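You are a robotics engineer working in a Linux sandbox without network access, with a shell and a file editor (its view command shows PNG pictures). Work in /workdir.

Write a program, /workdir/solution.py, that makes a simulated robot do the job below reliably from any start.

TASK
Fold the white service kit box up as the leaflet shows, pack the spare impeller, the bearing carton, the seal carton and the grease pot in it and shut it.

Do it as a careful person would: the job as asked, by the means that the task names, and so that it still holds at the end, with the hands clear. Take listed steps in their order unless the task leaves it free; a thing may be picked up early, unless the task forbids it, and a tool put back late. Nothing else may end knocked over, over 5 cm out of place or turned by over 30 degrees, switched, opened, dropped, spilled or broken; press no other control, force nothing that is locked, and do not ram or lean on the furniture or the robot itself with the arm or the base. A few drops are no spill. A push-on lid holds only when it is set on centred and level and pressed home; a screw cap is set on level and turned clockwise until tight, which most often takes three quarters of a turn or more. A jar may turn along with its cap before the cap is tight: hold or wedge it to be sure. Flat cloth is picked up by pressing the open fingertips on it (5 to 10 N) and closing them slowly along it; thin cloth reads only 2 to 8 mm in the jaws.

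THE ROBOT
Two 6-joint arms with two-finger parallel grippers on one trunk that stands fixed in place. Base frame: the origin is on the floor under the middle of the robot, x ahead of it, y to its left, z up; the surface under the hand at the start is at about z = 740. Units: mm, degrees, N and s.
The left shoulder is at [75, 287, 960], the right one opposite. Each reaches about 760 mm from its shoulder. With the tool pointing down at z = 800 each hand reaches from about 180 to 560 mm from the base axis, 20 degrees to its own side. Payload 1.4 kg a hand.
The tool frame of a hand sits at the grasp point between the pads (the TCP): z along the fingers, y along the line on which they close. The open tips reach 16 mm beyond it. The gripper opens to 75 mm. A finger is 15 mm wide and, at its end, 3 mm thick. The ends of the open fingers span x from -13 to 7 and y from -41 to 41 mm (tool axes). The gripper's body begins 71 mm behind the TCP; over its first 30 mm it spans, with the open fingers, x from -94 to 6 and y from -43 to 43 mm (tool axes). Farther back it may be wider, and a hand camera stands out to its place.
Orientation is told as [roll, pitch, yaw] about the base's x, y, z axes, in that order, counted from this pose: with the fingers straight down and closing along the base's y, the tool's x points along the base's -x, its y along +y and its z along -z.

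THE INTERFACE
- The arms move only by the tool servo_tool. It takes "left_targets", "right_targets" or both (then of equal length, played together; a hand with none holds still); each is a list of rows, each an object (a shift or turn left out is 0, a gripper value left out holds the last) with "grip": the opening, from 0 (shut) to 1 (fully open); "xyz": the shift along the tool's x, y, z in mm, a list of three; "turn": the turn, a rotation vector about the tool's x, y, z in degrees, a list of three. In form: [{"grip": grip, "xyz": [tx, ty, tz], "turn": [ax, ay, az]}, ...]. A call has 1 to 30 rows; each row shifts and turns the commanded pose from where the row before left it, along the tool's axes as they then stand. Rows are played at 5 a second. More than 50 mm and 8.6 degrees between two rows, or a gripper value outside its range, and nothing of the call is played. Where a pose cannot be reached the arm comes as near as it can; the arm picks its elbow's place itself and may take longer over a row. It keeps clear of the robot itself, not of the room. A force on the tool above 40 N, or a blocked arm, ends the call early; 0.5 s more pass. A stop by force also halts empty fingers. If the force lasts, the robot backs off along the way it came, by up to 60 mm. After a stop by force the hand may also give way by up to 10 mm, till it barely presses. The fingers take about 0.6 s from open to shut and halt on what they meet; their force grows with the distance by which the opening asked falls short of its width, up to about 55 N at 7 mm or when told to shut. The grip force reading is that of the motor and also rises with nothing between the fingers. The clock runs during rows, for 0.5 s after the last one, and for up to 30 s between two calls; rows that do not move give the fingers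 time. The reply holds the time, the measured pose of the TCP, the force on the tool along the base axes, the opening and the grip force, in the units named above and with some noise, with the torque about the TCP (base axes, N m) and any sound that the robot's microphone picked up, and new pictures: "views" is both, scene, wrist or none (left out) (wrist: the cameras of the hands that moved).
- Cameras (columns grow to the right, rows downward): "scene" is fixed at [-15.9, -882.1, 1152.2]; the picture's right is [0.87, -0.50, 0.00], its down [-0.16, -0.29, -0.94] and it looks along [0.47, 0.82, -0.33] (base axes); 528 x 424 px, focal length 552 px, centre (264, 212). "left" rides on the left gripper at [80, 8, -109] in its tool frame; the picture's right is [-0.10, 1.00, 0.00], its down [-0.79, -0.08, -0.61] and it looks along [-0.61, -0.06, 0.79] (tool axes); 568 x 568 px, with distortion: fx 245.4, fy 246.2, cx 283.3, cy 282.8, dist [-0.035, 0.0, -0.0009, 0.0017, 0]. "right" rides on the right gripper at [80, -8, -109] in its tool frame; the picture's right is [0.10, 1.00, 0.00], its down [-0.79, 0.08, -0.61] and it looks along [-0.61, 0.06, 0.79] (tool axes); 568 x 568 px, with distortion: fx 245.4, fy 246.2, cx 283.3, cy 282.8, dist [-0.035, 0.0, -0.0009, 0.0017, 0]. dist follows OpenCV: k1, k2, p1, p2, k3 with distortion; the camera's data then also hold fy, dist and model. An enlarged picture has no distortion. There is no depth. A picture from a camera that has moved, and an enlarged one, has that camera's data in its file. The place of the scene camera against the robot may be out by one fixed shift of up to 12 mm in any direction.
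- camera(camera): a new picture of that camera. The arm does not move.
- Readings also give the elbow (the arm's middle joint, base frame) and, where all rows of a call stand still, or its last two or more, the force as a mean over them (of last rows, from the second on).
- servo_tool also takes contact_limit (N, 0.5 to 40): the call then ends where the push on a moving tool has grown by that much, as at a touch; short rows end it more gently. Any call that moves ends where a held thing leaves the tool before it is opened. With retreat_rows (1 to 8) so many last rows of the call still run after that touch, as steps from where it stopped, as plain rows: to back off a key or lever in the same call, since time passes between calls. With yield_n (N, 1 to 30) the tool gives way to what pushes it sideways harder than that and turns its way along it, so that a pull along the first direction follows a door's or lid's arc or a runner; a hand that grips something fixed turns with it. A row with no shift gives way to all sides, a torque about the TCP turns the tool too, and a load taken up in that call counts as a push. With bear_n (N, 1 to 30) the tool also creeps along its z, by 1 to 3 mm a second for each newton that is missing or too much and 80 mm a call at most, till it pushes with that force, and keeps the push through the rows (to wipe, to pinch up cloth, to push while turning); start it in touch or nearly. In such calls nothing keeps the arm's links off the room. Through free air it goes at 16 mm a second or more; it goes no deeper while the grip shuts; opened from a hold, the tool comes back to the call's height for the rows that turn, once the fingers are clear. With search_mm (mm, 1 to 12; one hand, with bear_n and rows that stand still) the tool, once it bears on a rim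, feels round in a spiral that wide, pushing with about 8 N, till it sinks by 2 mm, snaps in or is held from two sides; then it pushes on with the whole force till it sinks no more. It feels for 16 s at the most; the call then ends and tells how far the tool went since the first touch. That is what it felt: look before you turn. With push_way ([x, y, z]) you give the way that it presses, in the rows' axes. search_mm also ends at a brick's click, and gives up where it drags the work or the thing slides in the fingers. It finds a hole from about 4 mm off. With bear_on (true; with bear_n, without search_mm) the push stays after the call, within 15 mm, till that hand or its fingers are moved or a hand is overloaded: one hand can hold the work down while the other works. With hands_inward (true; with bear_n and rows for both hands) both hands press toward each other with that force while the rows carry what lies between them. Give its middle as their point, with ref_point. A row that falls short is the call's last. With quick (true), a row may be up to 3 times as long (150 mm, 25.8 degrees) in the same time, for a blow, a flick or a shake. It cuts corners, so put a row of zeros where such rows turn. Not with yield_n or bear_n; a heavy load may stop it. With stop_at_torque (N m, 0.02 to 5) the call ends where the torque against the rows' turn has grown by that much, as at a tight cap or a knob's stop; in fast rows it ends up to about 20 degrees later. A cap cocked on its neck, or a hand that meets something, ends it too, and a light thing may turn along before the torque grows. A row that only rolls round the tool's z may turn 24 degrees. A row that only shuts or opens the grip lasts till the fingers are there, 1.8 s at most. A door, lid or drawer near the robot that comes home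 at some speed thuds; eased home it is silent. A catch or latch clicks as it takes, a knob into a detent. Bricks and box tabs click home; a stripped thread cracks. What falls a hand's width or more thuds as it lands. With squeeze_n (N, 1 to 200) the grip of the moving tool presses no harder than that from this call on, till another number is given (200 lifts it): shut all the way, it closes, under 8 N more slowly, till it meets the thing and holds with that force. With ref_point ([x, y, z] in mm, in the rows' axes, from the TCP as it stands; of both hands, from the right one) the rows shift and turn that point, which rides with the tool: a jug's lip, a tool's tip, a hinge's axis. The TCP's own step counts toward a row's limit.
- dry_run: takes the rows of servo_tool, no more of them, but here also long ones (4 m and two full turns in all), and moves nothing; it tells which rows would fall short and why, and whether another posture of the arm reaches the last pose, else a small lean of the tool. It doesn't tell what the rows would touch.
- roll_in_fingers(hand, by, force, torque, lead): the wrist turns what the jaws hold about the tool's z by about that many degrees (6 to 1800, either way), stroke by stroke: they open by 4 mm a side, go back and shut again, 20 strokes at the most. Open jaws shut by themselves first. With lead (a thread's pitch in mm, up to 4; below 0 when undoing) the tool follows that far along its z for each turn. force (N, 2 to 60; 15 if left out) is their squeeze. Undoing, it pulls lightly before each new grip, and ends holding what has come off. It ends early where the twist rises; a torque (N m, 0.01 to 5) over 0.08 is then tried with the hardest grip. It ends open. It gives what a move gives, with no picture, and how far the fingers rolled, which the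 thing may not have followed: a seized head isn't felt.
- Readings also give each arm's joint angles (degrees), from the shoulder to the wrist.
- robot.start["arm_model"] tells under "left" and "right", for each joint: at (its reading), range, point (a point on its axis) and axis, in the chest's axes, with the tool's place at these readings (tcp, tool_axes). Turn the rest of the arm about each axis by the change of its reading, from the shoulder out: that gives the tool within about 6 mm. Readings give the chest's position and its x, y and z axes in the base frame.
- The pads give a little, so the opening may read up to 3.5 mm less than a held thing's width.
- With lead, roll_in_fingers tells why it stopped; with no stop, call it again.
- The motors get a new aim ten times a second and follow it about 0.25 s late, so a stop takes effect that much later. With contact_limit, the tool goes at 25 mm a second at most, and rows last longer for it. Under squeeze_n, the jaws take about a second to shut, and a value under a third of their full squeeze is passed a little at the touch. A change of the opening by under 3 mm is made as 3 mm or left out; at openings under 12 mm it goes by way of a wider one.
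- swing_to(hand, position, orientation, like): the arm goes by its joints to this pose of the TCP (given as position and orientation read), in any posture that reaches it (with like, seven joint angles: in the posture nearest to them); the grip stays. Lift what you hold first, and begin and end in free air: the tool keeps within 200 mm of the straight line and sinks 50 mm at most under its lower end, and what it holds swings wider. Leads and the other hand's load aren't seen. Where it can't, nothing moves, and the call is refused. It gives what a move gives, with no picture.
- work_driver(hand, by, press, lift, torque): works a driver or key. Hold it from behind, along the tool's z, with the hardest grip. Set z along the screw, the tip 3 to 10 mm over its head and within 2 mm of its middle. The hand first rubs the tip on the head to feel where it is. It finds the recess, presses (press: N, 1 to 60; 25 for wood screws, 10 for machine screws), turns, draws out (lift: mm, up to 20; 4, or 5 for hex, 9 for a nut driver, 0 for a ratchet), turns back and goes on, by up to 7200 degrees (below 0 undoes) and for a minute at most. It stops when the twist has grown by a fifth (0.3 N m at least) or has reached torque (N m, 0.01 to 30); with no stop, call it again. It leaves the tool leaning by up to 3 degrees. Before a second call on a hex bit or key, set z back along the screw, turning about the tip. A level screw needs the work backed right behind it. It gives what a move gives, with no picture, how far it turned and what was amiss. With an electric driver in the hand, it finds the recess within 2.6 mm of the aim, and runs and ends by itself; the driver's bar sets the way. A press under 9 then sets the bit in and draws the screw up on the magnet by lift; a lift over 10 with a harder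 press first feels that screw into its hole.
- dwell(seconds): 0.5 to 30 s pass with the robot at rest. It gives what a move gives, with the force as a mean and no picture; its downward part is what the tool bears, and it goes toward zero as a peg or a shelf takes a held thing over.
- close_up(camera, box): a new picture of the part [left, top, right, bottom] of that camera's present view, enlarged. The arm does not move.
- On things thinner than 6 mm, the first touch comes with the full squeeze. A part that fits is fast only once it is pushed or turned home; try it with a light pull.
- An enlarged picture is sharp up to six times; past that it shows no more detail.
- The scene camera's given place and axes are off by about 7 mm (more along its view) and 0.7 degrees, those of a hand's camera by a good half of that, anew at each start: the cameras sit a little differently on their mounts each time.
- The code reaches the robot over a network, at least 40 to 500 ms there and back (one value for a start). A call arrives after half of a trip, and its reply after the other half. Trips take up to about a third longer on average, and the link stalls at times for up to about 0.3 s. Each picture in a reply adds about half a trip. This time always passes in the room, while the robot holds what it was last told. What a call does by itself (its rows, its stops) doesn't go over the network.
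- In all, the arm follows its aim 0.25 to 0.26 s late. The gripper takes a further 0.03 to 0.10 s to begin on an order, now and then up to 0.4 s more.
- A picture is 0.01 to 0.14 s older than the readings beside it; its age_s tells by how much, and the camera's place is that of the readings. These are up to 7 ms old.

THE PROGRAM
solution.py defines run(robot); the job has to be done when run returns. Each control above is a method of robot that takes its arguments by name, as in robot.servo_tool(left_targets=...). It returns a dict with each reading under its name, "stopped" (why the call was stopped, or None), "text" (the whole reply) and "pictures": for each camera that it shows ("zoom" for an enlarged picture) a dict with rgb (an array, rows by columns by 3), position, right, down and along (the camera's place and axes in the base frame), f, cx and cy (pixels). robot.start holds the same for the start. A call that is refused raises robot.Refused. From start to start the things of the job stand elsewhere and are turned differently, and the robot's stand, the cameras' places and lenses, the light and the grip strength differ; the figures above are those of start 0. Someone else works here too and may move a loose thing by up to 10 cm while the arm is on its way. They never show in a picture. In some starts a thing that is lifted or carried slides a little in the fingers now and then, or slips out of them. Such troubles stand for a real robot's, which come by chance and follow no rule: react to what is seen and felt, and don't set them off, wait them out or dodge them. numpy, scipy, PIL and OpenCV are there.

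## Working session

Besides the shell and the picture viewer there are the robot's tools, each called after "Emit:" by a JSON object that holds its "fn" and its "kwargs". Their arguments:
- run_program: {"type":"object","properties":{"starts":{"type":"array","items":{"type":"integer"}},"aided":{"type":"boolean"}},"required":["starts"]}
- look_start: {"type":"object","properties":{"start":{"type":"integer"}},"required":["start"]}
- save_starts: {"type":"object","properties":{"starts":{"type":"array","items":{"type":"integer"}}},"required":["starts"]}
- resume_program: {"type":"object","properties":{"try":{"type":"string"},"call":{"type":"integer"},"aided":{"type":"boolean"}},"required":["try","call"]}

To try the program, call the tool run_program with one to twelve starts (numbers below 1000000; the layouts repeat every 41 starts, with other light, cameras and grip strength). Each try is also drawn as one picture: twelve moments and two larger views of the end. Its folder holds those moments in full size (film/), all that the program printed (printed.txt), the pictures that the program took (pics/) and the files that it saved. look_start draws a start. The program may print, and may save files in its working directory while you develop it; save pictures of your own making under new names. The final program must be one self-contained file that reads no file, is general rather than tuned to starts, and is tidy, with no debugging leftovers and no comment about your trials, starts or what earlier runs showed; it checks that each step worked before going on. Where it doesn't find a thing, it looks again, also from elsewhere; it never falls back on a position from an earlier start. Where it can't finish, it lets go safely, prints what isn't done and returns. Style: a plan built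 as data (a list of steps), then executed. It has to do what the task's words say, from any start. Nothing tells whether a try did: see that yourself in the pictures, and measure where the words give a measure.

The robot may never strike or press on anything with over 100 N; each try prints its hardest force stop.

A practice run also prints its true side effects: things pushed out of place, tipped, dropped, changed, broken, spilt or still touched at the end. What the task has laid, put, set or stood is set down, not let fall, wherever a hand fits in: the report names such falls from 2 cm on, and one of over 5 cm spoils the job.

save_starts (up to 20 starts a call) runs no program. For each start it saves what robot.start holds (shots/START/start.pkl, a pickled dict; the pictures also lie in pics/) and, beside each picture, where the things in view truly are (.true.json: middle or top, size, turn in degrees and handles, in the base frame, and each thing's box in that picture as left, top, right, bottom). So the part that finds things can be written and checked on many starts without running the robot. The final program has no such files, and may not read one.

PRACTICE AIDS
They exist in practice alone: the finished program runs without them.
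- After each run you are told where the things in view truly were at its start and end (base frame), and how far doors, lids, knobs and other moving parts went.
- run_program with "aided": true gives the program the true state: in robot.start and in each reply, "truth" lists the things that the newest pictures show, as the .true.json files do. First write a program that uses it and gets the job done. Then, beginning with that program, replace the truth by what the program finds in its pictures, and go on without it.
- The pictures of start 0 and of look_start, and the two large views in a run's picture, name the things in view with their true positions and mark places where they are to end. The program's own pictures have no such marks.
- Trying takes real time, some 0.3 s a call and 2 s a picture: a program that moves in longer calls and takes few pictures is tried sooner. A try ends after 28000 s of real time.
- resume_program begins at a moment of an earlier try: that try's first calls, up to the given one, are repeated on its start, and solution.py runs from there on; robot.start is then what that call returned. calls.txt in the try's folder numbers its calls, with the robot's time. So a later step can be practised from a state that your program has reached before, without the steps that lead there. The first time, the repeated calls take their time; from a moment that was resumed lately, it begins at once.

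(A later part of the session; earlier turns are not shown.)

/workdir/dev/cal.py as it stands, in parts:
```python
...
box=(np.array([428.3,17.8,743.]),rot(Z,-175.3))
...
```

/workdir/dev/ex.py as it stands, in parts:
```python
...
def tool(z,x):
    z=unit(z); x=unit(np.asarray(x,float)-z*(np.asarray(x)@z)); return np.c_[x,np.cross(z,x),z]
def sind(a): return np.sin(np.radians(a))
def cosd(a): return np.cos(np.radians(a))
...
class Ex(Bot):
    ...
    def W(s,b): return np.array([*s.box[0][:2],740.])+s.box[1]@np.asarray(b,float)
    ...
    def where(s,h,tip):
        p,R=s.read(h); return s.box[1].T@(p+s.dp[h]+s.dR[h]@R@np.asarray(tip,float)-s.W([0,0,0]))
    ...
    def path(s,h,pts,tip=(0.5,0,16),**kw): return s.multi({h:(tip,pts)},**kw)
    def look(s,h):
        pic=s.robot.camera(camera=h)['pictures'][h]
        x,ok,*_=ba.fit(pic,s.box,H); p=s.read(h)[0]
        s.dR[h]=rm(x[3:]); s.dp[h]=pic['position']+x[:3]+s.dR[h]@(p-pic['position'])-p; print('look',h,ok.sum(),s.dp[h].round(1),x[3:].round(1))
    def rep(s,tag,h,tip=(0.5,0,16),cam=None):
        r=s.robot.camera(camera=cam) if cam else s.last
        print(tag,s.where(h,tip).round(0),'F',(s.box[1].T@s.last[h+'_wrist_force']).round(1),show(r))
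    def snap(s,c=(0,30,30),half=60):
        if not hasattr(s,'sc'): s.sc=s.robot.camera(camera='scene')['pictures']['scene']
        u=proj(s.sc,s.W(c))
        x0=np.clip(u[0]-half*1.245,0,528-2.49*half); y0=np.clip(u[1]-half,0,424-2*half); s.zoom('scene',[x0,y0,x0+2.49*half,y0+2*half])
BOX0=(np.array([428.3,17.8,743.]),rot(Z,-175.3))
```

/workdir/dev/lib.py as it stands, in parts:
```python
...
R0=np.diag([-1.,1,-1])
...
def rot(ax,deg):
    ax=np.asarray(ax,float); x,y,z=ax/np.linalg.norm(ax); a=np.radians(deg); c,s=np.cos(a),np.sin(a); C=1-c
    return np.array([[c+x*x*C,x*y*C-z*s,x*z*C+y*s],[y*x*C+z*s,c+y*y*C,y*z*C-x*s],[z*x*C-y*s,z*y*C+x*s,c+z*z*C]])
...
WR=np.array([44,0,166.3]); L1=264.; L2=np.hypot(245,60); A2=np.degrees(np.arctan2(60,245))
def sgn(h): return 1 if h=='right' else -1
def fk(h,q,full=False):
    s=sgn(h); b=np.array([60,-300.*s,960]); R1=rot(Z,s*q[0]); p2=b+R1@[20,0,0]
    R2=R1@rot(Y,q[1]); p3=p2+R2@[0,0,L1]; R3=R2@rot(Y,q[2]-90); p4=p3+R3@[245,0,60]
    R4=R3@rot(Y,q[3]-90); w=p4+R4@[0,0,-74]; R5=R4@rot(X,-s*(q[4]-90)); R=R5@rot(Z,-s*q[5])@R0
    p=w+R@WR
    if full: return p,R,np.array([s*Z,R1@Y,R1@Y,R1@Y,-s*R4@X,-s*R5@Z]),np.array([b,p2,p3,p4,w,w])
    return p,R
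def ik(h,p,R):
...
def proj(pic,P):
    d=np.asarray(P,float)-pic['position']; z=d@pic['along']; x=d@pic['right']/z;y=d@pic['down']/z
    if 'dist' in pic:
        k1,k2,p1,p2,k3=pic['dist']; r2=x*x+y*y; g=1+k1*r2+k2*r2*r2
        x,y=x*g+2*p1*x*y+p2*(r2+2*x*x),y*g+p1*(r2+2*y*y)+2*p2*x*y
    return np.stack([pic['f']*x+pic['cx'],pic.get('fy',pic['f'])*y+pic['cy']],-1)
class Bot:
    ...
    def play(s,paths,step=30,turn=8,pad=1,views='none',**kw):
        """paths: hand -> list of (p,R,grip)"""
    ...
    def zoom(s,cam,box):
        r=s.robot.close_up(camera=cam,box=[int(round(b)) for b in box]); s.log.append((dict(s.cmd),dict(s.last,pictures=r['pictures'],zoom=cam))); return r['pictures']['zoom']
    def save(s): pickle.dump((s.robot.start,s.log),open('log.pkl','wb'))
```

```bash
cd /workdir; cat dev/ex.py; cat dev/e8.py; cat dev/mont.py; cat dev/ba.py
```

```text
from lib import *
import ba
H=pickle.load(open('/workdir/dev/ba.pkl','rb'))[0]
SH={'':'box','right side':'RS','left side':'LS','right front ear':'RFE','left front ear':'LFE','right back ear':'RBE','left back ear':'LBE','front wall':'FW','wall top':'WT','inner wall':'IW','back wall':'BW','lid':'LID','lid flap':'FL','right lid wing':'RW','left lid wing':'LW'}
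def angles(r):
    o={}
    for t in r.get('truth',[]):
        n=t['name'][22:]
        if t['name'].startswith('white') and n in SH:
            o[SH[n]]=t['now'] if 'now' in t else (*[int(c) for c in t['centre']],int(t['yaw']),t['tilt'])
    return o
def show(r): return ' '.join(f'{k}={v}' if k=='box' else f'{k}={v:.0f}' for k,v in sorted(angles(r).items()) if k=='box' or abs(v)>.6)
def tool(z,x):
    z=unit(z); x=unit(np.asarray(x,float)-z*(np.asarray(x)@z)); return np.c_[x,np.cross(z,x),z]
def sind(a): return np.sin(np.radians(a))
def cosd(a): return np.cos(np.radians(a))
K=np.radians([80,80,80,10,10,10.])
def fric(h,q):
    p,R,A,P=fk(h,q,True); r=np.hypot(*(P[4]-P[0])[:2])
    return np.array([.3,.3+r/330,1.0,1.0,1.05,1.1]),np.array([0,0.05,.4,-.1,.1,0])
class Ex(Bot):
    def __init__(s,robot,box):
        super().__init__(robot); s.box=box; s.dR={h:np.eye(3) for h in HANDS}; s.dp={h:np.zeros(3) for h in HANDS}
        s.q={h:Q(s.last,h) for h in HANDS}; s.s={h:np.zeros(6) for h in HANDS}; s.F={h:np.zeros(3) for h in HANDS}; s.seen={}
    def W(s,b): return np.array([*s.box[0][:2],740.])+s.box[1]@np.asarray(b,float)
    def tocmd(s,h,b,Rb,tip):
        R=s.box[1]@Rb; p=s.W(b)-R@np.asarray(tip,float)
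        return p-s.dp[h],s.dR[h].T@R
    def where(s,h,tip):
        p,R=s.read(h); return s.box[1].T@(p+s.dp[h]+s.dR[h]@R@np.asarray(tip,float)-s.W([0,0,0]))
    def multi(s,paths,step=12,turn=5,**kw):
        """paths: hand -> (tip,[(b,Rb,grip,Fbox)])"""
        out={h:[] for h in paths}
        for i in range(len(next(iter(paths.values()))[1])):
            m=1; tg={}
            for h,(tip,w) in paths.items():
                p0,Ra=fk(h,s.q[h]); p,R=s.tocmd(h,w[i][0],w[i][1],tip); tip=np.asarray(tip,float)
                tg[h]=(p0+Ra@tip,Ra,p+R@tip,rv(Ra.T@R),s.F[h],s.box[1]@np.asarray(w[i][3] if len(w[i])>3 else [0,0,0],float),tip,w[i][2])
                m=max(m,np.linalg.norm(tg[h][2]-tg[h][0])/step,np.linalg.norm(tg[h][3])/turn,np.linalg.norm(tg[h][5]-tg[h][4])/4)
            m=int(np.ceil(m-1e-3))
            for h,(a,Ra,b,d,F0,F1,tip,g) in tg.items():
                for k in range(1,m+1):
                    R=Ra@rm(d*k/m); t=a+(b-a)*k/m; q=ik(h,t-R@tip,R)
                    if q is None: raise RuntimeError(f'no ik {h} {t}')
                    s.s[h]=np.clip(s.s[h]+(q-s.q[h])/.15,-1,1); s.q[h]=q; f,bias=fric(h,q); s.F[h]=F0+(F1-F0)*k/m
                    _,_,A,P=fk(h,q,True); tau=np.cross(A,t-P)@s.F[h]/1000
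                    out[h].append(fk(h,q+f*s.s[h]-bias+tau/K)+(g if k==1 else None,))
        kw.setdefault('pad',0); r=s.play(out,step=49,turn=8.5,**kw); s.seen.update(angles(r)); return r
    def path(s,h,pts,tip=(0.5,0,16),**kw): return s.multi({h:(tip,pts)},**kw)
    def look(s,h):
        pic=s.robot.camera(camera=h)['pictures'][h]
        x,ok,*_=ba.fit(pic,s.box,H); p=s.read(h)[0]
        s.dR[h]=rm(x[3:]); s.dp[h]=pic['position']+x[:3]+s.dR[h]@(p-pic['position'])-p; print('look',h,ok.sum(),s.dp[h].round(1),x[3:].round(1))
    def rep(s,tag,h,tip=(0.5,0,16),cam=None):
        r=s.robot.camera(camera=cam) if cam else s.last
        print(tag,s.where(h,tip).round(0),'F',(s.box[1].T@s.last[h+'_wrist_force']).round(1),show(r))
    def snap(s,c=(0,30,30),half=60):
        if not hasattr(s,'sc'): s.sc=s.robot.camera(camera='scene')['pictures']['scene']
        u=proj(s.sc,s.W(c))
        x0=np.clip(u[0]-half*1.245,0,528-2.49*half); y0=np.clip(u[1]-half,0,424-2*half); s.zoom('scene',[x0,y0,x0+2.49*half,y0+2*half])
BOX0=(np.array([428.3,17.8,743.]),rot(Z,-175.3))
import sys; sys.path.insert(0,'/workdir/dev')
from ex import *
def run(robot):
    b=Ex(robot,BOX0)
    try:
        Rh=tool([-.2,-.3,-1],[.5,1,0])
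        b.path('right',[([40,50,90],Rh,0)],step=30,turn=7); b.look('right')
        b.path('right',[([40,50,20],Rh,0),([40,50,3],Rh,0),([40,50,3],Rh,0,[0,0,-16])],step=8); b.rep('hold','right')
        N=6; U=118; h='left'
        Rl=tool([0,sind(10),-cosd(10)],[1,0,0])
        tip=np.array([0.5,-37.5*np.sign(Rl[1,1]),16])
        b.path(h,[([U,-155,70],Rl,1)],tip,step=30,turn=7); b.look(h)
        b.path(h,[([U,-155,20],Rl,1),([U,-155,3],Rl,1),([U,-152,0],Rl,1,[0,0,-1]),([U,-143,0],Rl,1,[0,2,-1]),([U,-142,0],Rl,1,[0,N,-1])],tip,step=5); b.rep('in',h,tip)
        z0=b.where(h,tip)[2]
        for a in (4,8,12,16,20,25,30,35,40):
            b.path(h,[([U,-83-59*cosd(a),z0+59*sind(a)],Rl,1,N*np.array([0,cosd(a),-sind(a)])+min(a/8,1)*np.array([0,sind(a),cosd(a)]))],tip,step=5,chunk=1); b.rep(f' a{a}',h,tip)
        b.snap([118,-100,10],36)
        b.path(h,[([U,-83-59*cosd(a),z0+59*sind(a)],Rl,1),([U,-160,30],Rl,1)],tip,step=6,chunk=1); b.rep('off',h,tip)
        Rl=tool([0,sind(25),-cosd(25)],[1,0,0])
        b.path(h,[([U,-160,z0+5],Rl,1),([U,-138,z0+5],Rl,1)],tip,step=6); b.rep('under',h,tip)
        for top in (60,90,110,130):
            arc=lambda a:([U,-83-45*cosd(a)-3*sind(a),z0+2+45*sind(a)-3*cosd(a)],Rl,1)
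            b.path(h,[arc(a) for a in range(top-20,top+1,10)],tip,step=6); b.rep(f'arc{top}',h,tip)
            b.path(h,[arc(a) for a in range(top,max(10,top-81),-20)],tip,step=8); b.rep(f'  back',h,tip)
        b.snap([118,-100,20],36)
        b.last=robot.dwell(seconds=15); b.rep('later',h,tip)
    finally: b.save()
import sys,glob,cv2,numpy as np
run=sorted(glob.glob('/workdir/runs/*'))[-1] if len(sys.argv)<2 or sys.argv[1]=='-' else glob.glob(f'/workdir/runs/{sys.argv[1]}*')[0]
pat=sys.argv[2] if len(sys.argv)>2 else 'zoom'
f=sorted(x for p in pat.split(',') for x in glob.glob(f'{run}/pics/*{p}*.png'))
if len(sys.argv)>3: f=eval('f['+sys.argv[3]+']') if ':' in sys.argv[3] else [f[int(i)] for i in sys.argv[3].split(',')]
w=int(sys.argv[4]) if len(sys.argv)>4 else 400; nc=min(len(f),max(1,1600//w))
ims=[]
for x in f:
    a=cv2.imread(x); s=min(w/a.shape[1],w*.85/a.shape[0]); a=cv2.resize(a,None,fx=s,fy=s,interpolation=cv2.INTER_AREA); c=np.zeros((int(w*.85)+1,w,3),np.uint8); c[:a.shape[0],:a.shape[1]]=a; cv2.putText(c,x.split('/')[-1][:-4],(3,14),0,.45,(0,255,255)); ims.append(c)
ims+=[ims[0]*0]*(-len(ims)%nc)
cv2.imwrite('/workdir/view/a.png',np.vstack([np.hstack(ims[i:i+nc]) for i in range(0,len(ims),nc)])); print(run,len(f))
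from lib import *
from scipy.optimize import least_squares
from scipy.ndimage import map_coordinates, gaussian_filter
import json
HALF=np.array([(0,-193),(36,-193),(37,-195.5),(69,-195.5),(70,-193),(92,-193),(92,-138),(96.5,-138),(96.5,-86.5),(98.5,-86.5),(98.5,-141),(135,-141),(145.5,-121),(145.5,-83),(147.5,-83),(147.5,83),(145.5,83),(145.5,121),(135,141),(99,141),(99,86.5),(96.5,86.5),(96.5,137.5),(92,137.5),(92,143),(100,145),(108,151),(116,161),(124,174),(131.5,192),(131.5,286),(92,300),(87,300.6),(75,342.5),(0,342.5)],float)
USE=[0,2,4,5,10,11,12,14,16,17,18,25,26,27,28,29,30,32,33]
def samples(H):
    P=[];N=[];I=[]
    for i in USE:
        a,b=H[i],H[i+1]; L=np.linalg.norm(HALF[i+1]-HALF[i]); n=max(1,int((L-4)/5)); d=unit(b-a)
        for t in (np.arange(n)+.5)/n:
            t=(2+t*(L-4))/L
            if i==10 and t<0.15 or i==18 and t>0.6: continue
            for m in (1,-1):
                P.append((a+(b-a)*t)*[m,1]); N.append(np.array([d[1],-d[0]])*[m,1]); I.append(i)
    return np.array(P),np.array(N),np.array(I)
def moved(pic,x):
    R=rm(x[3:6]); q=dict(pic); q['position']=pic['position']+x[:3]
    for k in ('right','down','along'): q[k]=R@pic[k]
    return q
def world(P,z,box): return np.c_[P@box[1][:2,:2].T+box[0][:2],np.full(len(P),z)]
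def measure(pic,box,H,rng,top=743):
    P,N,I=samples(H); W=world(P,top,box); Nw=np.c_[N@box[1][:2,:2].T,np.zeros(len(N))]
    u=proj(pic,W); t=proj(pic,W+np.cross(Z,Nw))-u; n=np.c_[t[:,1],-t[:,0]]; n/=np.linalg.norm(n,axis=1)[:,None]
    n*=np.sign(((proj(pic,W+Nw)-u)*n).sum(1))[:,None]
    d=W-pic['position']; z=d@pic['along']
    ok=(z>30)&(np.linalg.norm(d,axis=1)<z*1.9)&(u.min(1)>rng+6)&(u[:,0]<pic['rgb'].shape[1]-rng-6)&(u[:,1]<pic['rgb'].shape[0]-rng-6)
    s=np.arange(-rng-4,rng+4.01,.5); xy=u[:,None]+n[:,None]*s[None,:,None]
    im=pic['rgb'].astype(float); g=gaussian_filter(im[...,0],0.6); bl=gaussian_filter(im[...,2]-im[...,0],1.)
    G=map_coordinates(g,[xy[...,1],xy[...,0]],order=1); B=map_coordinates(bl,[xy[...,1],xy[...,0]],order=1)
    D=G[:,6:-10]-G[:,10:-6]; D=np.where((G[:,:-16]>165)&(B[:,16:]>12)&(G[:,16:]>70),D,0); k=D.argmax(1); r=np.arange(len(k))
    kk=np.clip(k,1,D.shape[1]-2); a,b,c=D[r,kk-1],D[r,kk],D[r,kk+1]; off=s[8:-8][kk]+.5*np.clip(.5*(a-c)/(a-2*b+c-1e-6),-1,1)
    ok&=D[r,k]>25
    face=(Nw*(-d)).sum(1)>0
    return ok,u+n*off[:,None],n,face
def fit(pic,box,H):
    x=np.zeros(6)
    for rng in (30,20,10,5,3):
        zf=pic['f']/245
        ok,m,n,face=measure(moved(pic,x),box,H,int(rng*zf)); W=world(samples(H)[0],743,box)[ok]
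        f=lambda x: np.r_[((proj(moved(pic,x),W)-m[ok])*n[ok]).sum(1)/zf,x[:3]/30,x[3:]/10]
        o=least_squares(f,x,loss='cauchy',f_scale=rng/5); x=o.x
    return x,ok,m,n,face,o.fun[:-6]
if __name__=='__main__':
    st,log=pickle.load(open('../runs/006_start0/log.pkl','rb'))
    box=(np.array([428.3,17.8,743.]),rot(Z,-175.3))
    data=[]
    for c,r in log:
        for k,pic in r['pictures'].items():
            h=r.get('zoom',k)
            if h=='scene': continue
            x,ok,m,n,face,res=fit(pic,box,HALF); data.append((h,r,pic,x,ok,m,n,face))
    # joint refinement of outline
    H=HALF.copy()
    for it in range(3):
        def unpack(p): return p[:H.size].reshape(-1,2),p[H.size:H.size+1],p[H.size+1:].reshape(-1,6)
        def f(p):
            H_,e,xs=unpack(p); P=samples(H_)[0]; out=[]
            for (h,r,pic,x,ok,m,n,face),xx in zip(data,xs):
                W=world(P,743,box); W[:,2]-=face*e[0]
                out.append(((proj(moved(pic,xx),W[ok])-m[ok])*n[ok]).sum(1)/(pic['f']/245)**.5)
            out.append((H_-HALF).ravel()*0.2); out.append([(H_[14,0]-147.5)*50,(H_[0,1]+H_[34,1]-149.5)*5]); out.append(H_[[0,34],0]*50)
            return np.concatenate(out)
        o=least_squares(f,np.r_[H.ravel(),0,np.ravel([d[3] for d in data])],loss='cauchy',f_scale=.5,max_nfev=8)
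        H,e,xs=unpack(o.x); print(e,np.median(abs(o.fun)))
        data=[(h,r,pic,xx)+measure(moved(pic,xx),box,H,int(3*pic['f']/245)) for (h,r,pic,*_),xx in zip(data,xs)]
    print(np.round(H,1).tolist())
    for h,r,pic,x,ok,*_ in data:
        p=np.array(r[h+'_position']); dp=pic['position']+x[:3]+rm(x[3:])@(p-pic['position'])-p
        print(h,'z' if 'zoom' in r else ' ',p.round(),np.round(r[h+'_orientation']),ok.sum(),'tcp err',dp.round(1),'rot',x[3:].round(1))
    pickle.dump((H,[(d[0],d[1],d[2],d[3],d[4].sum()) for d in data]),open('ba.pkl','wb'))
```

View /workdir/start0/pics/000_scene.png

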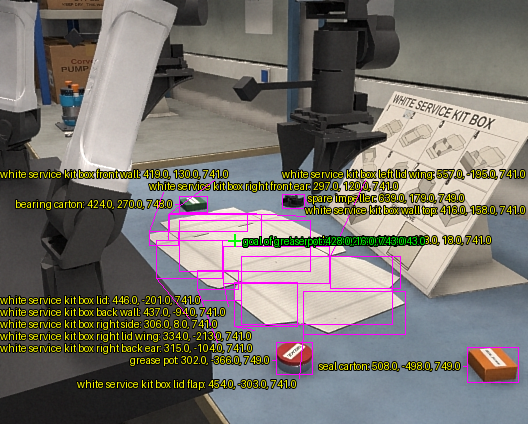

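```bash
cd /workdir; cat runs/014_start0/printed.txt; ls runs/014_start0 runs/014_start0/pics; ls view; cat start0/pics/000_scene.json | head -50
```

```text
look right 138 [ -6.2 -15.8   0.6] [ 0.7  1.9 -2.4]
hold [43. 52.  4.] F [ 0.7  0.5 22.5] box=(428, 18, 741, -175, 0)
look left 137 [ 0.9  1.7 -3.6] [ 0.5 -0.7 -2.3]
in [ 108. -116.    6.] F [ 1.3 -1.8  0.5] box=(428, 18, 741, -175, 0)
 a4 [ 102. -110.   18.] F [-0.3 -0.5 -1. ] box=(428, 18, 741, -175, 0)
 a8 [ 103. -109.   21.] F [-0.1 -0.1 -0.2] box=(428, 18, 741, -175, 0)
 a12 [ 103. -109.   25.] F [-0.1 -0.9 -1. ] box=(428, 18, 741, -175, 0)
 a16 [ 103. -109.   28.] F [-0.  -0.6 -1.3] box=(428, 18, 741, -175, 0)
 a20 [ 102. -107.   32.] F [ 0.4 -0.7 -0.9] box=(428, 18, 741, -175, 0)
 a25 [ 104. -106.   36.] F [-0.1 -0.7 -1.4] box=(428, 18, 741, -175, 0)
 a30 [ 106. -104.   38.] F [-0.3 -0.2 -1.3] box=(428, 18, 741, -175, 0)
 a35 [ 107. -102.   42.] F [-0.2 -0.5 -0.3] box=(428, 18, 741, -175, 0)
 a40 [ 106. -100.   47.] F [ 0.1 -1.3 -0.5] box=(428, 18, 741, -175, 0)
off [ 118. -158.   31.] F [-1.6  1.3 -1.4] box=(428, 18, 741, -175, 0)
under [ 114. -139.   11.] F [ 0.8 -1.7  1.2] box=(428, 18, 741, -175, 0)
arc60 [ 117. -109.   47.] F [ 0.4  0.6 -1.3] box=(428, 18, 741, -175, 0)
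  back [ 121. -127.   19.] F [-0.3  0.3  0.4] box=(428, 18, 741, -175, 0)
arc90 [117. -88.  53.] F [ 2.5 -0.3  0.2] box=(428, 18, 741, -175, 0)
  back [ 120. -123.   27.] F [0.7 0.8 0.7] box=(428, 18, 741, -175, 0)
Traceback (most recent call last):
  File "solution.py", line 23, in run
    b.path(h,[arc(a) for a in range(top-20,top+1,10)],tip,step=6); b.rep(f'arc{top}',h,tip)
    ~~~~~~^^^^^^^^^^^^^^^^^^^^^^^^^^^^^^^^^^^^^^^^^^^^^^^^^^^^^^^
  File "/workdir/dev/ex.py", line 49, in path
    def path(s,h,pts,tip=(0.5,0,16),**kw): return s.multi({h:(tip,pts)},**kw)
                                                  ~~~~~~~^^^^^^^^^^^^^^^^^^^^
  File "/workdir/dev/ex.py", line 48, in multi
    kw.setdefault('pad',0); r=s.play(out,step=49,turn=8.5,**kw); s.seen.update(angles(r)); return r
                              ~~~~~~^^^^^^^^^^^^^^^^^^^^^^^^^^^
  File "/workdir/dev/lib.py", line 70, in play
    if 'short' in d: raise RuntimeError(d)
                     ^^^^^^^^^^^^^^^^^^^^^
RuntimeError: left hand would fall short: row 11, 12 (row 11: the arm would meet the other arm; short by 6.0 mm and 1.0 degrees; no clear posture reaches the last pose from here; it does with the tool turned by [-15.0, -2.0, 0.0] degrees about the base axes)
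runs/014_start0:
calls.txt
film
film.png
log.pkl
pics
printed.txt
solution.py

runs/014_start0/pics:
000_left.json
000_left.png
000_right.json
000_right.png
000_scene.json
000_scene.png
003_right.json
003_right.png
009_left.json
009_left.png
029_scene.json
029_scene.png
030_zoom.json
030_zoom.png
a.png
leaf.png
scenes0.png
scenes1.png
{"position": [-15.9, -882.1, 1152.2], "right": [0.8681, -0.4963, 0.0], "down": [-0.1641, -0.287, -0.9438], "along": [0.4684, 0.8193, -0.3306], "f": 552.1, "cx": 264.0, "cy": 212.0, "age_s": 0.094}
```

```bash
cd /workdir; cat > dev/e9.py <<'E'
import sys; sys.path.insert(0,'/workdir/dev')
from ex import *
def run(robot):
    b=Ex(robot,BOX0)
    try:
        Rh=tool([.1,-.45,-1],[.5,1,0])
        b.path('right',[([30,40,90],Rh,0)],step=30,turn=7); b.look('right')
        b.path('right',[([30,40,20],Rh,0),([30,40,3],Rh,0),([30,40,3],Rh,0,[0,0,-16])],step=8); b.rep('hold','right')
        N=5; U=118; h='left'
        Rl=tool([0,sind(8),-cosd(8)],[1,0,0])
        tip=np.array([0.5,-37.5*np.sign(Rl[1,1]),16])
        b.path(h,[([U,-158,70],Rl,1)],tip,step=30,turn=7); b.look(h)
        b.path(h,[([U,-158,20],Rl,1),([U,-158,5],Rl,1)],tip,step=5)
        for z in range(0,-20,-3):
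            b.path(h,[([U,-158,z],Rl,1)],tip,step=5,chunk=1); b.rep('down',h,tip)
            if b.last[h+'_wrist_force'][2]>2.5: break
        z0=b.where(h,tip)[2]
        b.path(h,[([U,-143,z0],Rl,1,[0,0,-3]),([U,-142,z0],Rl,1,[0,N,-3])],tip,step=4); b.rep('in',h,tip)
        for a in (4,8,12,16,20,25,30,35,40,45):
            b.path(h,[([U,-83-59*cosd(a),z0+59*sind(a)],Rl,1,N*np.array([0,cosd(a),-sind(a)])+min(a/8,1)*np.array([0,sind(a),cosd(a)]))],tip,step=5,chunk=1); b.rep(f' a{a}',h,tip)
        b.snap([118,-100,10],36)
        b.path(h,[([U,-83-59*cosd(a),z0+59*sind(a)],Rl,1),([U,-160,30],Rl,1)],tip,step=6,chunk=1); b.rep('off',h,tip)
        Rl=tool([0,sind(30),-cosd(30)],[1,0,0])
        b.path(h,[([U,-160,z0+5],Rl,1),([U,-138,z0+5],Rl,1)],tip,step=6); b.rep('under',h,tip)
        for top in (60,90,110,130):
            arc=lambda a:([U,-83-45*cosd(a)-3*sind(a),z0+2+45*sind(a)-3*cosd(a)],Rl,1)
            b.path(h,[arc(a) for a in range(top-20,top+1,10)],tip,step=6); b.rep(f'arc{top}',h,tip)
            b.path(h,[arc(a) for a in range(top,max(10,top-81),-20)],tip,step=8); b.rep(f'  back',h,tip)
        b.snap([118,-100,20],36)
        b.last=robot.dwell(seconds=15); b.rep('later',h,tip)
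    finally: b.save()
E
cp dev/e9.py solution.py; python3 -c "
import json;d=json.load(open('shots/0/pics/000_scene.true.json'))
for t in (d if isinstance(d,list) else d['things'])[:24]:
    if 'white' in t['name'] and ('side' in t['name'] or t['name'].endswith('box') or 'inner' in t['name']): print(t)
"
```

```text
{'name': 'white service kit box', 'centre': [428.0, 18.0, 741.0], 'size': [193.0, 173.0, 3.0], 'yaw': -175.0, 'tilt': 0, 'foot_top_z': [740.0, 743.0], 'box': [179, 220, 310, 271]}
{'name': 'white service kit box inside', 'top': [428.0, 16.0, 743.0], 'size': [166.0, 136.0], 'yaw': -175.0}
{'name': 'white service kit box right side', 'centre': [306.0, 8.0, 741.0], 'moves': 'turns', 'axis': [-0.08, 1.0, 0.0], 'pivot': [332.0, 10.0, 741.0], 'now': 0.0, 'shut_open': [90.0, 0.0], 'box': [156, 240, 222, 278]}
```

Emit:
{"fn": "run_program", "kwargs": {"starts": [0], "aided": true}}

```text
start 0: the program ran to its end; ended at 82 s after 60 calls; force stops 0; side effects: sk box is still touched; picture: runs/015_start0/film.png
truly, at the start (base frame, mm): white service kit box middle [428.0, 18.0, 741.0], turned -175.0 degrees; spare impeller middle [639.0, 179.0, 749.0], turned 109.0 degrees; white service kit box inside top [428.0, 16.0, 743.0], turned -175.0 degrees; bearing carton middle [424.0, 270.0, 748.0], turned -92.0 degrees; seal carton middle [508.0, -498.0, 749.0], turned -111.0 degrees; grease pot middle [302.0, -366.0, 749.0], turned -155.0 degrees; white service kit box right lid wing middle [334.0, -213.0, 741.0], turned to 0.0 degrees (shut 90.0, open 0.0); white service kit box lid middle [446.0, -201.0, 741.0], turned to 0.0 degrees (shut 90.0, open 0.0); white service kit box lid flap middle [454.0, -303.0, 741.0], turned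 to 0.0 degrees (shut 90.0, open 0.0); white service kit box right back ear middle [315.0, -104.0, 741.0], turned to 0.0 degrees (shut 90.0, open 0.0); white service kit box right front ear middle [297.0, 120.0, 741.0], turned to -0.0 degrees (shut 90.0, open 0.0); white service kit box back wall middle [437.0, -94.0, 741.0], turned to -0.0 degrees (shut 90.0, open 0.0); white service kit box right side middle [306.0, 8.0, 741.0], turned to 0.0 degrees (shut 90.0, open 0.0); white service kit box left lid wing middle [557.0, -195.0, 741.0], turned to 0.0 degrees (shut 90.0, open 0.0); white service kit box front wall middle [419.0, 130.0, 741.0], turned to -0.0 degrees (shut 90.0, open 0.0); white service kit box wall top middle [416.0, 158.0, 741.0], turned to -0.0 degrees (shut 90.0, open 0.0)
truly, at the end (base frame, mm): white service kit box middle [428.0, 18.0, 741.0], turned -175.0 degrees; spare impeller middle [639.0, 179.0, 749.0], turned 109.0 degrees; bearing carton middle [424.0, 270.0, 748.0], turned -92.0 degrees; seal carton middle [508.0, -498.0, 749.0], turned -111.0 degrees; grease pot middle [302.0, -366.0, 749.0], turned -155.0 degrees; white service kit box right front ear middle [298.0, 103.0, 768.0], turned to 64.2 degrees (shut 90.0, open 0.0); white service kit box back wall middle [437.0, -94.0, 741.0], turned to 0.1 degrees (shut 90.0, open 0.0); white service kit box right side middle [306.0, 8.0, 742.0], turned to 0.1 degrees (shut 90.0, open 0.0); white service kit box right back ear middle [315.0, -104.0, 742.0], turned to 0.1 degrees (shut 90.0, open 0.0); white service kit box front wall middle [418.0, 130.0, 742.0], turned to -0.0 degrees (shut 90.0, open 0.0); white service kit box wall top middle [416.0, 158.0, 742.0], turned to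 -0.0 degrees (shut 90.0, open 0.0); white service kit box left side middle [549.0, 28.0, 742.0], turned to 0.1 degrees (shut 90.0, open 0.0); white service kit box inner wall middle [414.0, 187.0, 742.0], turned to -0.0 degrees (shut 90.0, open 0.0); white service kit box left back ear middle [558.0, -84.0, 742.0], turned to 0.1 degrees (shut 90.0, open 0.0); white service kit box lid middle [446.0, -201.0, 742.0], turned to -0.1 degrees (shut 90.0, open 0.0); white service kit box right lid wing middle [335.0, -213.0, 741.0], turned to 0.0 degrees (shut 90.0, open 0.0)
truly, parts that move: white service kit box right lid wing turns from 90 (shut) to 0 (open) degrees: 0 at the start, 0 to 0 on the way, 0 at the end; white service kit box lid turns from 90 (shut) to 0 (open) degrees: 0 at the start, -0.1 to 0 on the way, -0.1 at the end; white service kit box lid flap turns from 90 (shut) to 0 (open) degrees: 0 at the start, 0 to 0 on the way, 0 at the end; white service kit box right back ear turns from 90 (shut) to 0 (open) degrees: 0 at the start, 0 to 0.1 on the way, 0.1 at the end; white service kit box right front ear turns from 90 (shut) to 0 (open) degrees: -0 at the start, -0 to 124.7 on the way, 64.2 at the end; white service kit box back wall turns from 90 (shut) to 0 (open) degrees: -0 at the start, -0 to 0.1 on the way, 0.1 at the end; white service kit box right side turns from 90 (shut) to 0 (open) degrees: 0 at the start, 0 to 0.5 on the way, 0.1 at the end; white service kit box left lid wing turns from 90 (shut) to 0 (open) degrees: 0 at the start, 0 to 0 on the way, 0 at the end
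look right 127 [ -4.6 -16.5   2.9] [ 0.1  2.2 -2.8]
hold [30. 42.  5.] F [-0.6  0.8 20.2] box=(428, 18, 741, -175, 0)
look left 137 [ 0.9  1.9 -3.5] [ 0.5 -0.7 -2.4]
down [ 119. -155.   -1.] F [0.7 0.3 0.4] box=(428, 18, 741, -175, 0)
down [ 118. -155.   -3.] F [-0.5  0.4  4.6] box=(428, 18, 741, -175, 0)
in [ 118. -140.   -3.] F [ 1.6 -4.4  1.9] box=(428, 18, 741, -175, 0)
 a4 [ 118. -140.    1.] F [ 1.6 -3.9 -1.3] RFE=3 box=(428, 18, 741, -175, 0)
 a8 [ 118. -140.    5.] F [ 0.3 -4.1 -1.5] RFE=7 box=(428, 18, 741, -175, 0)
 a12 [ 118. -139.   10.] F [ 0.6 -4.4 -2. ] RFE=11 box=(428, 18, 741, -175, 0)
 a16 [ 118. -139.   14.] F [ 1.  -3.9 -1.1] RFE=15 box=(428, 18, 741, -175, 0)
 a20 [ 118. -137.   17.] F [ 0.3 -4.5 -0.9] RFE=18 box=(428, 18, 741, -175, 0)
 a25 [ 118. -136.   22.] F [ 0.  -5.5 -0.8] RFE=23 box=(428, 18, 741, -175, 0)
 a30 [ 118. -133.   27.] F [-0.1 -5.1  0.6] RFE=28 box=(428, 18, 741, -175, 0)
 a35 [ 118. -131.   31.] F [ 0.3 -5.1  0.5] RFE=33 box=(428, 18, 741, -175, 0)
 a40 [ 118. -128.   35.] F [ 0.1 -5.3  0.3] RFE=37 box=(428, 18, 741, -175, 0)
 a45 [ 118. -125.   39.] F [-0.4 -4.5  1.9] RFE=42 box=(428, 18, 741, -175, 0)
off [ 117. -158.   30.] F [-1.3  1.9  0.3] RFE=19 box=(428, 18, 741, -175, 0)
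under [ 112. -140.    2.] F [ 0.6 -1.2  0.1] RFE=19 box=(428, 18, 741, -175, 0)
arc60 [ 116. -112.   35.] F [-0.3 -0.6 -1.1] RFE=54 box=(428, 18, 741, -175, 0)
  back [ 121. -128.   11.] F [ 0.2 -0.9  1.3] RFE=29 box=(428, 18, 741, -175, 0)
arc90 [117. -90.  43.] F [ 1.2 -2.   0.5] RFE=81 box=(428, 18, 741, -175, 0)
  back [ 120. -123.   18.] F [-0.3  0.   1.5] RFE=40 box=(428, 18, 741, -175, 0)
arc110 [117. -74.  42.] F [ 2.4 -2.1  1. ] RFE=102 box=(428, 18, 741, -175, 0)
  back [ 119. -122.   19.] F [-1.2  0.3  0.9] RFE=52 box=(428, 18, 741, -175, 0)
arc130 [117. -58.  36.] F [ 1.4 -2.3  0.9] RFE=125 box=(428, 18, 741, -175, 0)
  back [ 118. -114.   33.] F [0.2 0.2 0.9] RFE=64 box=(428, 18, 741, -175, 0)
later [ 118. -115.   31.] F [0.4 0.5 0.4] RFE=64 box=(428, 18, 741, -175, 0)
```

```bash
cd /workdir
cat > dev/lay.py <<'E'
import sys; sys.path.insert(0,'/workdir/dev')
from lib import *
import json,glob
def truth(s):
    T={}
    for f in glob.glob(f'/workdir/shots/{s}/pics/*.true.json'):
        d=json.load(open(f))
        for t in (d if isinstance(d,list) else d['things']): T[t['name']]=t
    return T
def ortho(pics,x0=0,x1=900,y0=-650,y1=650,px=3,z=740):
    xs=np.arange(x1,x0,-px); ys=np.arange(y1,y0,-px); P=np.stack([*np.meshgrid(xs,ys,indexing='ij'),np.full((len(xs),len(ys)),z)],-1).astype(float)
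    out=np.zeros((len(xs),len(ys),3),np.uint8)
    for pic in pics:
        u=proj(pic,P).astype(np.float32); d=P-pic['position']; ok=(d@pic['along']>np.linalg.norm(d,axis=-1)*.5)&(u.min(-1)>0)&(u[...,0]<pic['rgb'].shape[1]-1)&(u[...,1]<pic['rgb'].shape[0]-1)
        im=cv2.remap(np.asarray(pic['rgb'],np.uint8),u[...,0],u[...,1],cv2.INTER_LINEAR); ok&=(im.max(-1)>75)|(out.max(-1)==0); out[ok]=im[ok]
    return out
if __name__=='__main__':
    for s in range(40):
        T=truth(s); b=T.get('white service kit box')
        if not b: print(s,'no box'); continue
        R=rot(Z,b['yaw']); c=np.array(b['centre']); o=''
        for n,t in sorted(T.items()):
            if not n.startswith('white') and 'centre' in t: o+=f" {n[:4]}{(R.T@(np.array(t['centre'])-c))[:2].round().astype(int).tolist()}"
        print(s,c[:2],b['yaw']%360,'robot',(R.T@-c)[:2].round(),o.replace(', ',','))
    ims=[]
    for s in (0,2,5,7,9,11):
        st=pickle.load(open(f'/workdir/shots/{s}/start.pkl','rb')); im=ortho([st['pictures'][k] for k in ('scene','left','right')]).copy()
        for x in range(100,900,100): cv2.line(im,(0,(900-x)//3),(8,(900-x)//3),(255,255,0))
        cv2.putText(im,str(s),(12,20),0,.6,(255,255,0)); ims.append(im[...,::-1])
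    cv2.imwrite('/workdir/view/a.png',np.vstack([np.hstack(ims[:3]),np.hstack(ims[3:])]))
E
python3 dev/lay.py
```

```text
0 [428.  18.] 185.0 robot [428. -19.]  bear[-18,-251] grea[159,372] seal[-35,521] spar[-224,-142]
1 [303.  37.] 160.0 robot [272. 138.]  bear[21,-348] grea[-315,316] seal[-185,242] spar[91,-276]
2 [347. -36.] 356.0 robot [-349.   12.]  bear[151,451] grea[247,-251] seal[54,-444] spar[-98,414]
3 [457.  82.] 128.0 robot [217. 411.]  bear[314,-181] grea[-256,-18] seal[-378,164] spar[242,-245]
4 [507.  15.] 339.0 robot [-468. -196.]  bear[-217,390] grea[126,-407] seal[-11,-284] spar[-50,473]
5 [434. -55.] 181.0 robot [433. -63.]  bear[127,-371] grea[-88,409] seal[205,366] spar[-47,-269]
6 [405. 146.] 161.0 robot [335. 270.]  bear[-199,-215] grea[-175,417] seal[-14,407] spar[32,-298]
7 [400.  70.] 209.0 robot [ 384. -133.]  bear[-331,-10] grea[108,567] seal[47,489] spar[-124,-284]
8 [479. 188.] 182.0 robot [485. 171.]  bear[-165,-258] grea[-90,420] seal[133,477] spar[178,-224]
9 [279.  80.] 161.0 robot [238. 166.]  bear[99,-335] grea[-284,274] seal[-367,371] spar[-109,-430]
10 [537.  98.] 190.0 robot [546.   3.]  bear[-114,-245] grea[137,452] seal[189,342] spar[-12,-293]
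11 [368. -59.] 167.0 robot [372.  25.]  bear[35,-286] grea[-165,332] seal[13,460] spar[-141,-302]
12 [493.  14.] 175.0 robot [490.  57.]  bear[33,-346] grea[-239,286] seal[-127,377] spar[-141,-334]
13 [ 442. -117.] 173.0 robot [453. -62.]  bear[-151,-434] grea[-265,162] seal[-146,435] spar[7,-444]
14 [460.  13.] 191.0 robot [454. -75.]  bear[-209,-235] grea[188,345] seal[-57,403] spar[-97,-388]
15 [496.  25.] 146.0 robot [397. 298.]  bear[302,-233] grea[-197,193] seal[-231,28] spar[115,-450]
16 [463.  70.] 191.0 robot [468. -20.]  bear[-53,-382] grea[-180,266] seal[-118,423] spar[-164,-249]
17 [495. 155.] 165.0 robot [438. 278.]  bear[115,-291] grea[-40,496] seal[-364,244] spar[-85,-355]
18 [482.   8.] 181.0 robot [482.  -0.]  bear[-25,-297] grea[16,536] seal[-115,469] spar[183,-210]
19 [507.  74.] 189.0 robot [512.  -6.]  bear[-210,-202] grea[-38,399] seal[-21,479] spar[-85,-289]
20 [311. -22.] 183.0 robot [309. -38.]  bear[-97,-276] grea[41,473] seal[-265,333] spar[19,-374]
21 [455. 115.] 178.0 robot [451. 131.]  bear[52,-241] grea[9,457] seal[22,534] spar[-131,-232]
22 [435.  94.] 147.0 robot [314. 316.]  bear[237,-196] grea[-394,293] seal[-201,301] spar[41,-256]
23 [520.  30.] 4.0 robot [-521.    6.]  bear[-41,380] grea[-165,-201] seal[43,-314] spar[63,448]
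24 [445.  14.] 195.0 robot [ 433. -102.]  bear[-51,-246] grea[-79,571] seal[-120,426] spar[-197,-148]
25 [447. -72.] 179.0 robot [448. -64.]  bear[24,-377] grea[-235,356] seal[-38,423] spar[-102,-322]
26 [460.  41.] 174.0 robot [453.  89.]  bear[240,-356] grea[26,432] seal[-241,355] spar[69,-339]
27 [363. -40.] 149.0 robot [332. 153.]  bear[188,-242] grea[-248,57] seal[-378,247] spar[227,-320]
28 [422. -38.] 176.0 robot [424.  -8.]  bear[-9,-381] grea[-247,272] seal[-57,467] spar[129,-295]
29 [434.  29.] 15.0 robot [-427.   84.]  bear[-22,406] grea[-91,-321] seal[106,-315] spar[275,334]
30 [ 425. -117.] 5.0 robot [-413.  154.]  bear[222,383] grea[57,-280] seal[162,-317] spar[127,427]
31 [380. -19.] 160.0 robot [364. 112.]  bear[162,-325] grea[-222,405] seal[-290,349] spar[-49,-296]
32 [359. -86.] 10.0 robot [-339.  147.]  bear[198,454] grea[-144,-379] seal[-69,-378] spar[199,289]
33 [507. 124.] 161.0 robot [439. 282.]  bear[245,-143] grea[-154,533] seal[-128,353] spar[108,-300]
34 [416.  52.] 143.0 robot [301. 292.]  bear[348,-127] grea[-387,263] seal[-200,362] spar[111,-256]
35 [405. 153.] 142.0 robot [225. 370.]  bear[118,-220] grea[-266,165] seal[-188,327] spar[47,-311]
36 [502. -59.] 149.0 robot [461. 208.]  bear[189,-235] grea[-271,138] seal[-362,325] spar[0,-270]
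37 [316.  30.] 190.0 robot [316. -25.]  bear[-48,-296] grea[136,375] seal[22,482] spar[-261,-132]
38 [ 391. -161.] 349.0 robot [-415.   83.]  bear[-185,383] grea[201,-230] seal[74,-270] spar[-98,458]
39 [362.  41.] 175.0 robot [357.  72.]  bear[-238,-277] grea[-169,512] seal[-24,404] spar[2,-299]
```

View /workdir/view/a.png

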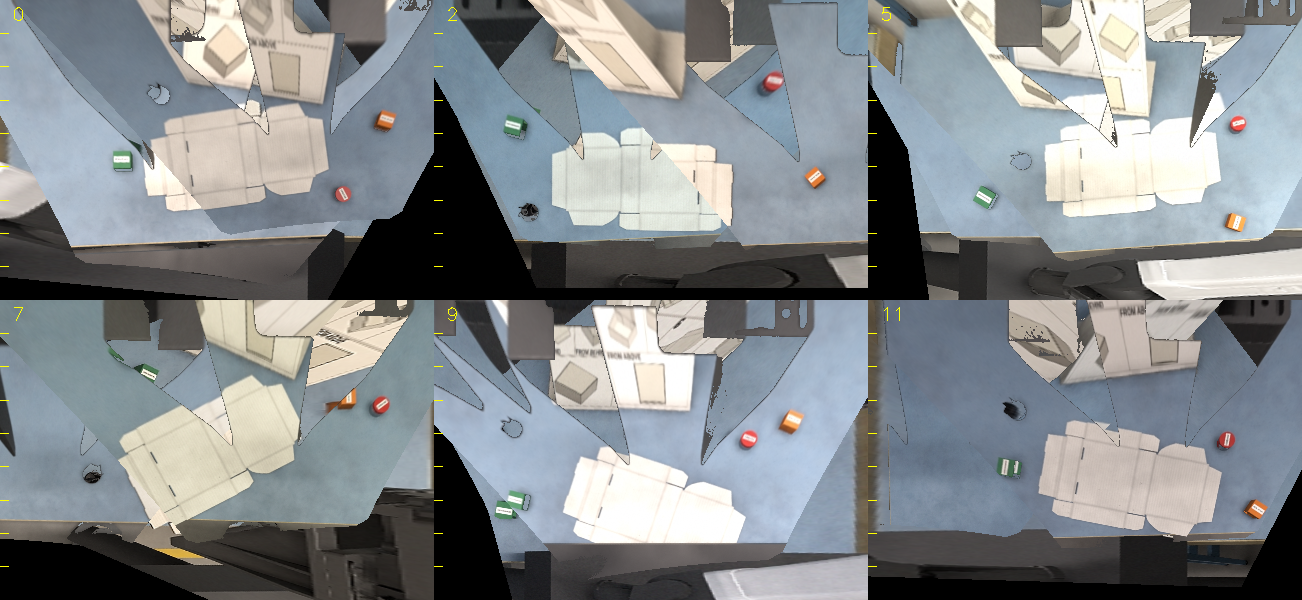

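```bash
cd /workdir
cat dev/cal.py; python3 - <<'E'
import sys; sys.path.insert(0,'dev')
from lay import *
print({tuple(truth(s)['white service kit box']['foot_top_z']) for s in range(40)})
for s in (0,1,2,3):
    st=pickle.load(open(f'shots/{s}/start.pkl','rb')); print(st['chest position'],st['chest axes'],st['left_position'],st['right_position'],st['left_orientation'],st['left_gripper_width'])
print([k for k in st])
E
cat > dev/c1.py <<'E'
import sys; sys.path.insert(0,'/workdir/dev')
from ex import *
def jmove(b,h,q1,g=None):
    q0=ik(h,*b.cmd[h]); n=int(np.ceil(abs(q1-q0).max()/4))+1
    w=[fk(h,q0+(q1-q0)*k/n)+(g,) for k in range(1,n+1)]
    if min(p[2] for p,R,_ in w)<800 and abs(q1-q0).max()>20: raise RuntimeError('low')
    old=dict(b.cmd); nl=len(b.log)
    try: b.play({h:w},step=49,turn=8.5,pad=2)
    except RuntimeError:
        if len(b.log)==nl: b.cmd=old; raise
        raise SystemExit
def run(robot):
    t=[t for t in robot.start['truth'] if t['name']=='white service kit box'][0]
    b=Ex(robot,(np.array(t['centre']),rot(Z,t['yaw']))); rng=np.random.default_rng(int(t['centre'][0]))
    def shot(h,tag):
        r=robot.camera(camera=h); b.log.append((dict(b.cmd),dict(b.last,pictures=r['pictures'],tag=tag,hand=h)))
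    try:
        for h,o in (('left','right'),('right','left')):
            jmove(b,o,ik(o,np.array([250,-430.*sgn(o),960]),rot(Z,-20*sgn(o))@R0))
            n=0
            while n<26:
                q=np.array([rng.uniform(0,75),rng.uniform(-10,70),rng.uniform(30,130),rng.uniform(-10,84),rng.uniform(45,135),rng.uniform(-105,105)])
                p,R=fk(h,q); cam=p+R@[80,0,-109]; al=R@[-.61,0,.79]
                if al[2]>-.55 or not 815<p[2]<930 or R[2,2]>-.6 or cam[2]<860 or p[0]>520 or cam[0]>560 or (p-R@WR)[0]<230: continue
                if np.linalg.norm((cam+al*(740-cam[2])/al[2]-b.W([0,50,0]))[:2])>110: continue
                if abs(q-ik(h,*b.cmd[h])).max()>95: continue
                try: jmove(b,h,q,1)
                except RuntimeError as e: continue
                shot(h,'free'); n+=1
                if n%6==0:
                    try: jmove(b,h,q+rng.choice([-5,5],6)*[1,.5,.5,.7,1,1]); jmove(b,h,q); shot(h,'again')
                    except RuntimeError: pass
            Rh=tool([.3,.35*sgn(h),-1],[-1,0,0]); P=b.W([0,0,0])+[-40,-20*sgn(h),0]
            jmove(b,h,ik(h,P+[0,0,110],Rh),1); b.zoom(h,[170,130,400,360])
            b.q[h]=ik(h,*b.cmd[h]); Rb=b.box[1].T@Rh; pb=b.box[1].T@(P-b.W([0,0,0]))
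            b.path(h,[(pb+[0,0,50],Rb,0)]); b.zoom(h,[230,190,330,290]); b.look(h)
            b.path(h,[(pb+[0,0,10],Rb,0),(pb,Rb,0)],step=6)
            for F in ([0,0,-4],[0,0,-12],[0,0,-22],[6,0,-22],[-6,0,-22],[0,6,-22],[0,-6,-22],[0,0,-6]):
                b.path(h,[(pb+[0,0,2],Rb,0,F)],pad=3); shot(h,'load')
            b.path(h,[(pb+[0,0,2],Rb,0),(pb+[0,0,120],Rb,1)],step=20)
    finally: b.save()
E
cp dev/c1.py solution.py
```

```text
from ba import *
H,D=pickle.load(open('ba.pkl','rb'))
box=(np.array([428.3,17.8,743.]),rot(Z,-175.3))
def tau(h,q):
    p,R,A,P=fk(h,q,True); ms=[(1.5,(P[1]+P[2])/2,2),(1.,(P[2]+P[3])/2,3),(.45,(P[3]+P[4])/2,4),(.4,P[4]+R@[0,0,20],5),(.7,P[4]+R@[8,0,85],6)]
    return np.array([sum(m*9.8e-3*np.cross(c-P[j],-Z)@A[j] for m,c,k in ms if j<k) for j in range(6)])
def campose(h,r,pic,x,mode):
    q=Q(r,h); p0,Ra=fk(h,q); t=tau(h,q)
    dq=x[:6].copy()
    if mode>=1: dq+=x[12:18]*t
    if mode>=2: dq+=x[18:24]*np.tanh(t/0.03)
    p1,Rb=fk(h,q+dq); dR=Rb@Ra.T@rm(Ra@x[9:12])
    pos=p1+Rb@(Ra.T@(pic['position']-p0)+x[6:9])
    return np.r_[pos-pic['position'],rv(dR)]
for h in HANDS:
  ds=[(r,pic,x)+measure(moved(pic,x),box,H,3) for hh,r,pic,x,n in D if hh==h and 'zoom' not in r]
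  W=world(samples(H)[0],743,box)
  for mode in (0,1,2):
    def f(x): return np.concatenate([((proj(moved(pic,campose(h,r,pic,x,mode)),W[ok])-m[ok])*n[ok]).sum(1) for r,pic,_,ok,m,n,face in ds]+[x[:6]/2,x[6:9]/2,x[9:12]/.2,x[12:]/.5])
    o=least_squares(f,np.zeros(24),loss='soft_l1'); x=o.x
    print(h,mode,np.median(abs(o.fun)).round(2),'dq',x[:6],'mount',x[6:12],'sag',x[12:18],'play',x[18:])
    E=[]
    for r,pic,xx,*_ in ds:
        y=campose(h,r,pic,x,mode); p=np.array(r[h+'_position'])-pic['position']
        E.append(np.r_[xx[:3]+rm(xx[3:])@p-y[:3]-rm(y[3:])@p,xx[3:]-y[3:]])
    print('   rms',np.sqrt(np.mean(np.square(E),0)),'max',np.abs(E).max(0))
  print(np.round(E,1).tolist())
{(740.0, 743.0)}
[-0.1, -0.0, 960.1] [[1.0, -0.0004, 0.0], [0.0004, 1.0, 0.0], [0.0, 0.0, 1.0]] [253.7, 97.0, 1005.1] [378.9, -255.6, 949.8] [-0.6, 0.2, -0.8] 75.1
[0.1, 0.0, 960.1] [[1.0, -0.0004, 0.0], [0.0004, 1.0, 0.0], [0.0, 0.0, 1.0]] [370.2, 208.3, 950.6] [310.1, -117.5, 951.4] [-0.3, -0.1, -0.6] 75.0
[-0.0, 0.0, 960.0] [[1.0, -0.0004, 0.0], [0.0004, 1.0, 0.0], [0.0, 0.0, 1.0]] [311.3, 113.4, 951.6] [318.1, -534.6, 952.5] [-0.9, 0.2, -0.9] 75.0
[0.0, 0.1, 960.0] [[1.0, -0.0004, 0.0], [0.0004, 1.0, 0.0], [0.0, 0.0, 1.0]] [302.3, 255.0, 988.9] [362.7, -466.1, 950.1] [-0.2, -0.1, -0.5] 75.0
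['stopped', 'text', 'time', 'left_position', 'left_orientation', 'left_wrist_force', 'left_ft_torque', 'left_gripper_width', 'left_finger_force', 'left_joint angles', 'left_elbow', 'right_position', 'right_orientation', 'right_wrist_force', 'right_ft_torque', 'right_gripper_width', 'right_finger_force', 'right_joint angles', 'right_elbow', 'chest position', 'chest axes', 'pictures', 'arm_model']
```

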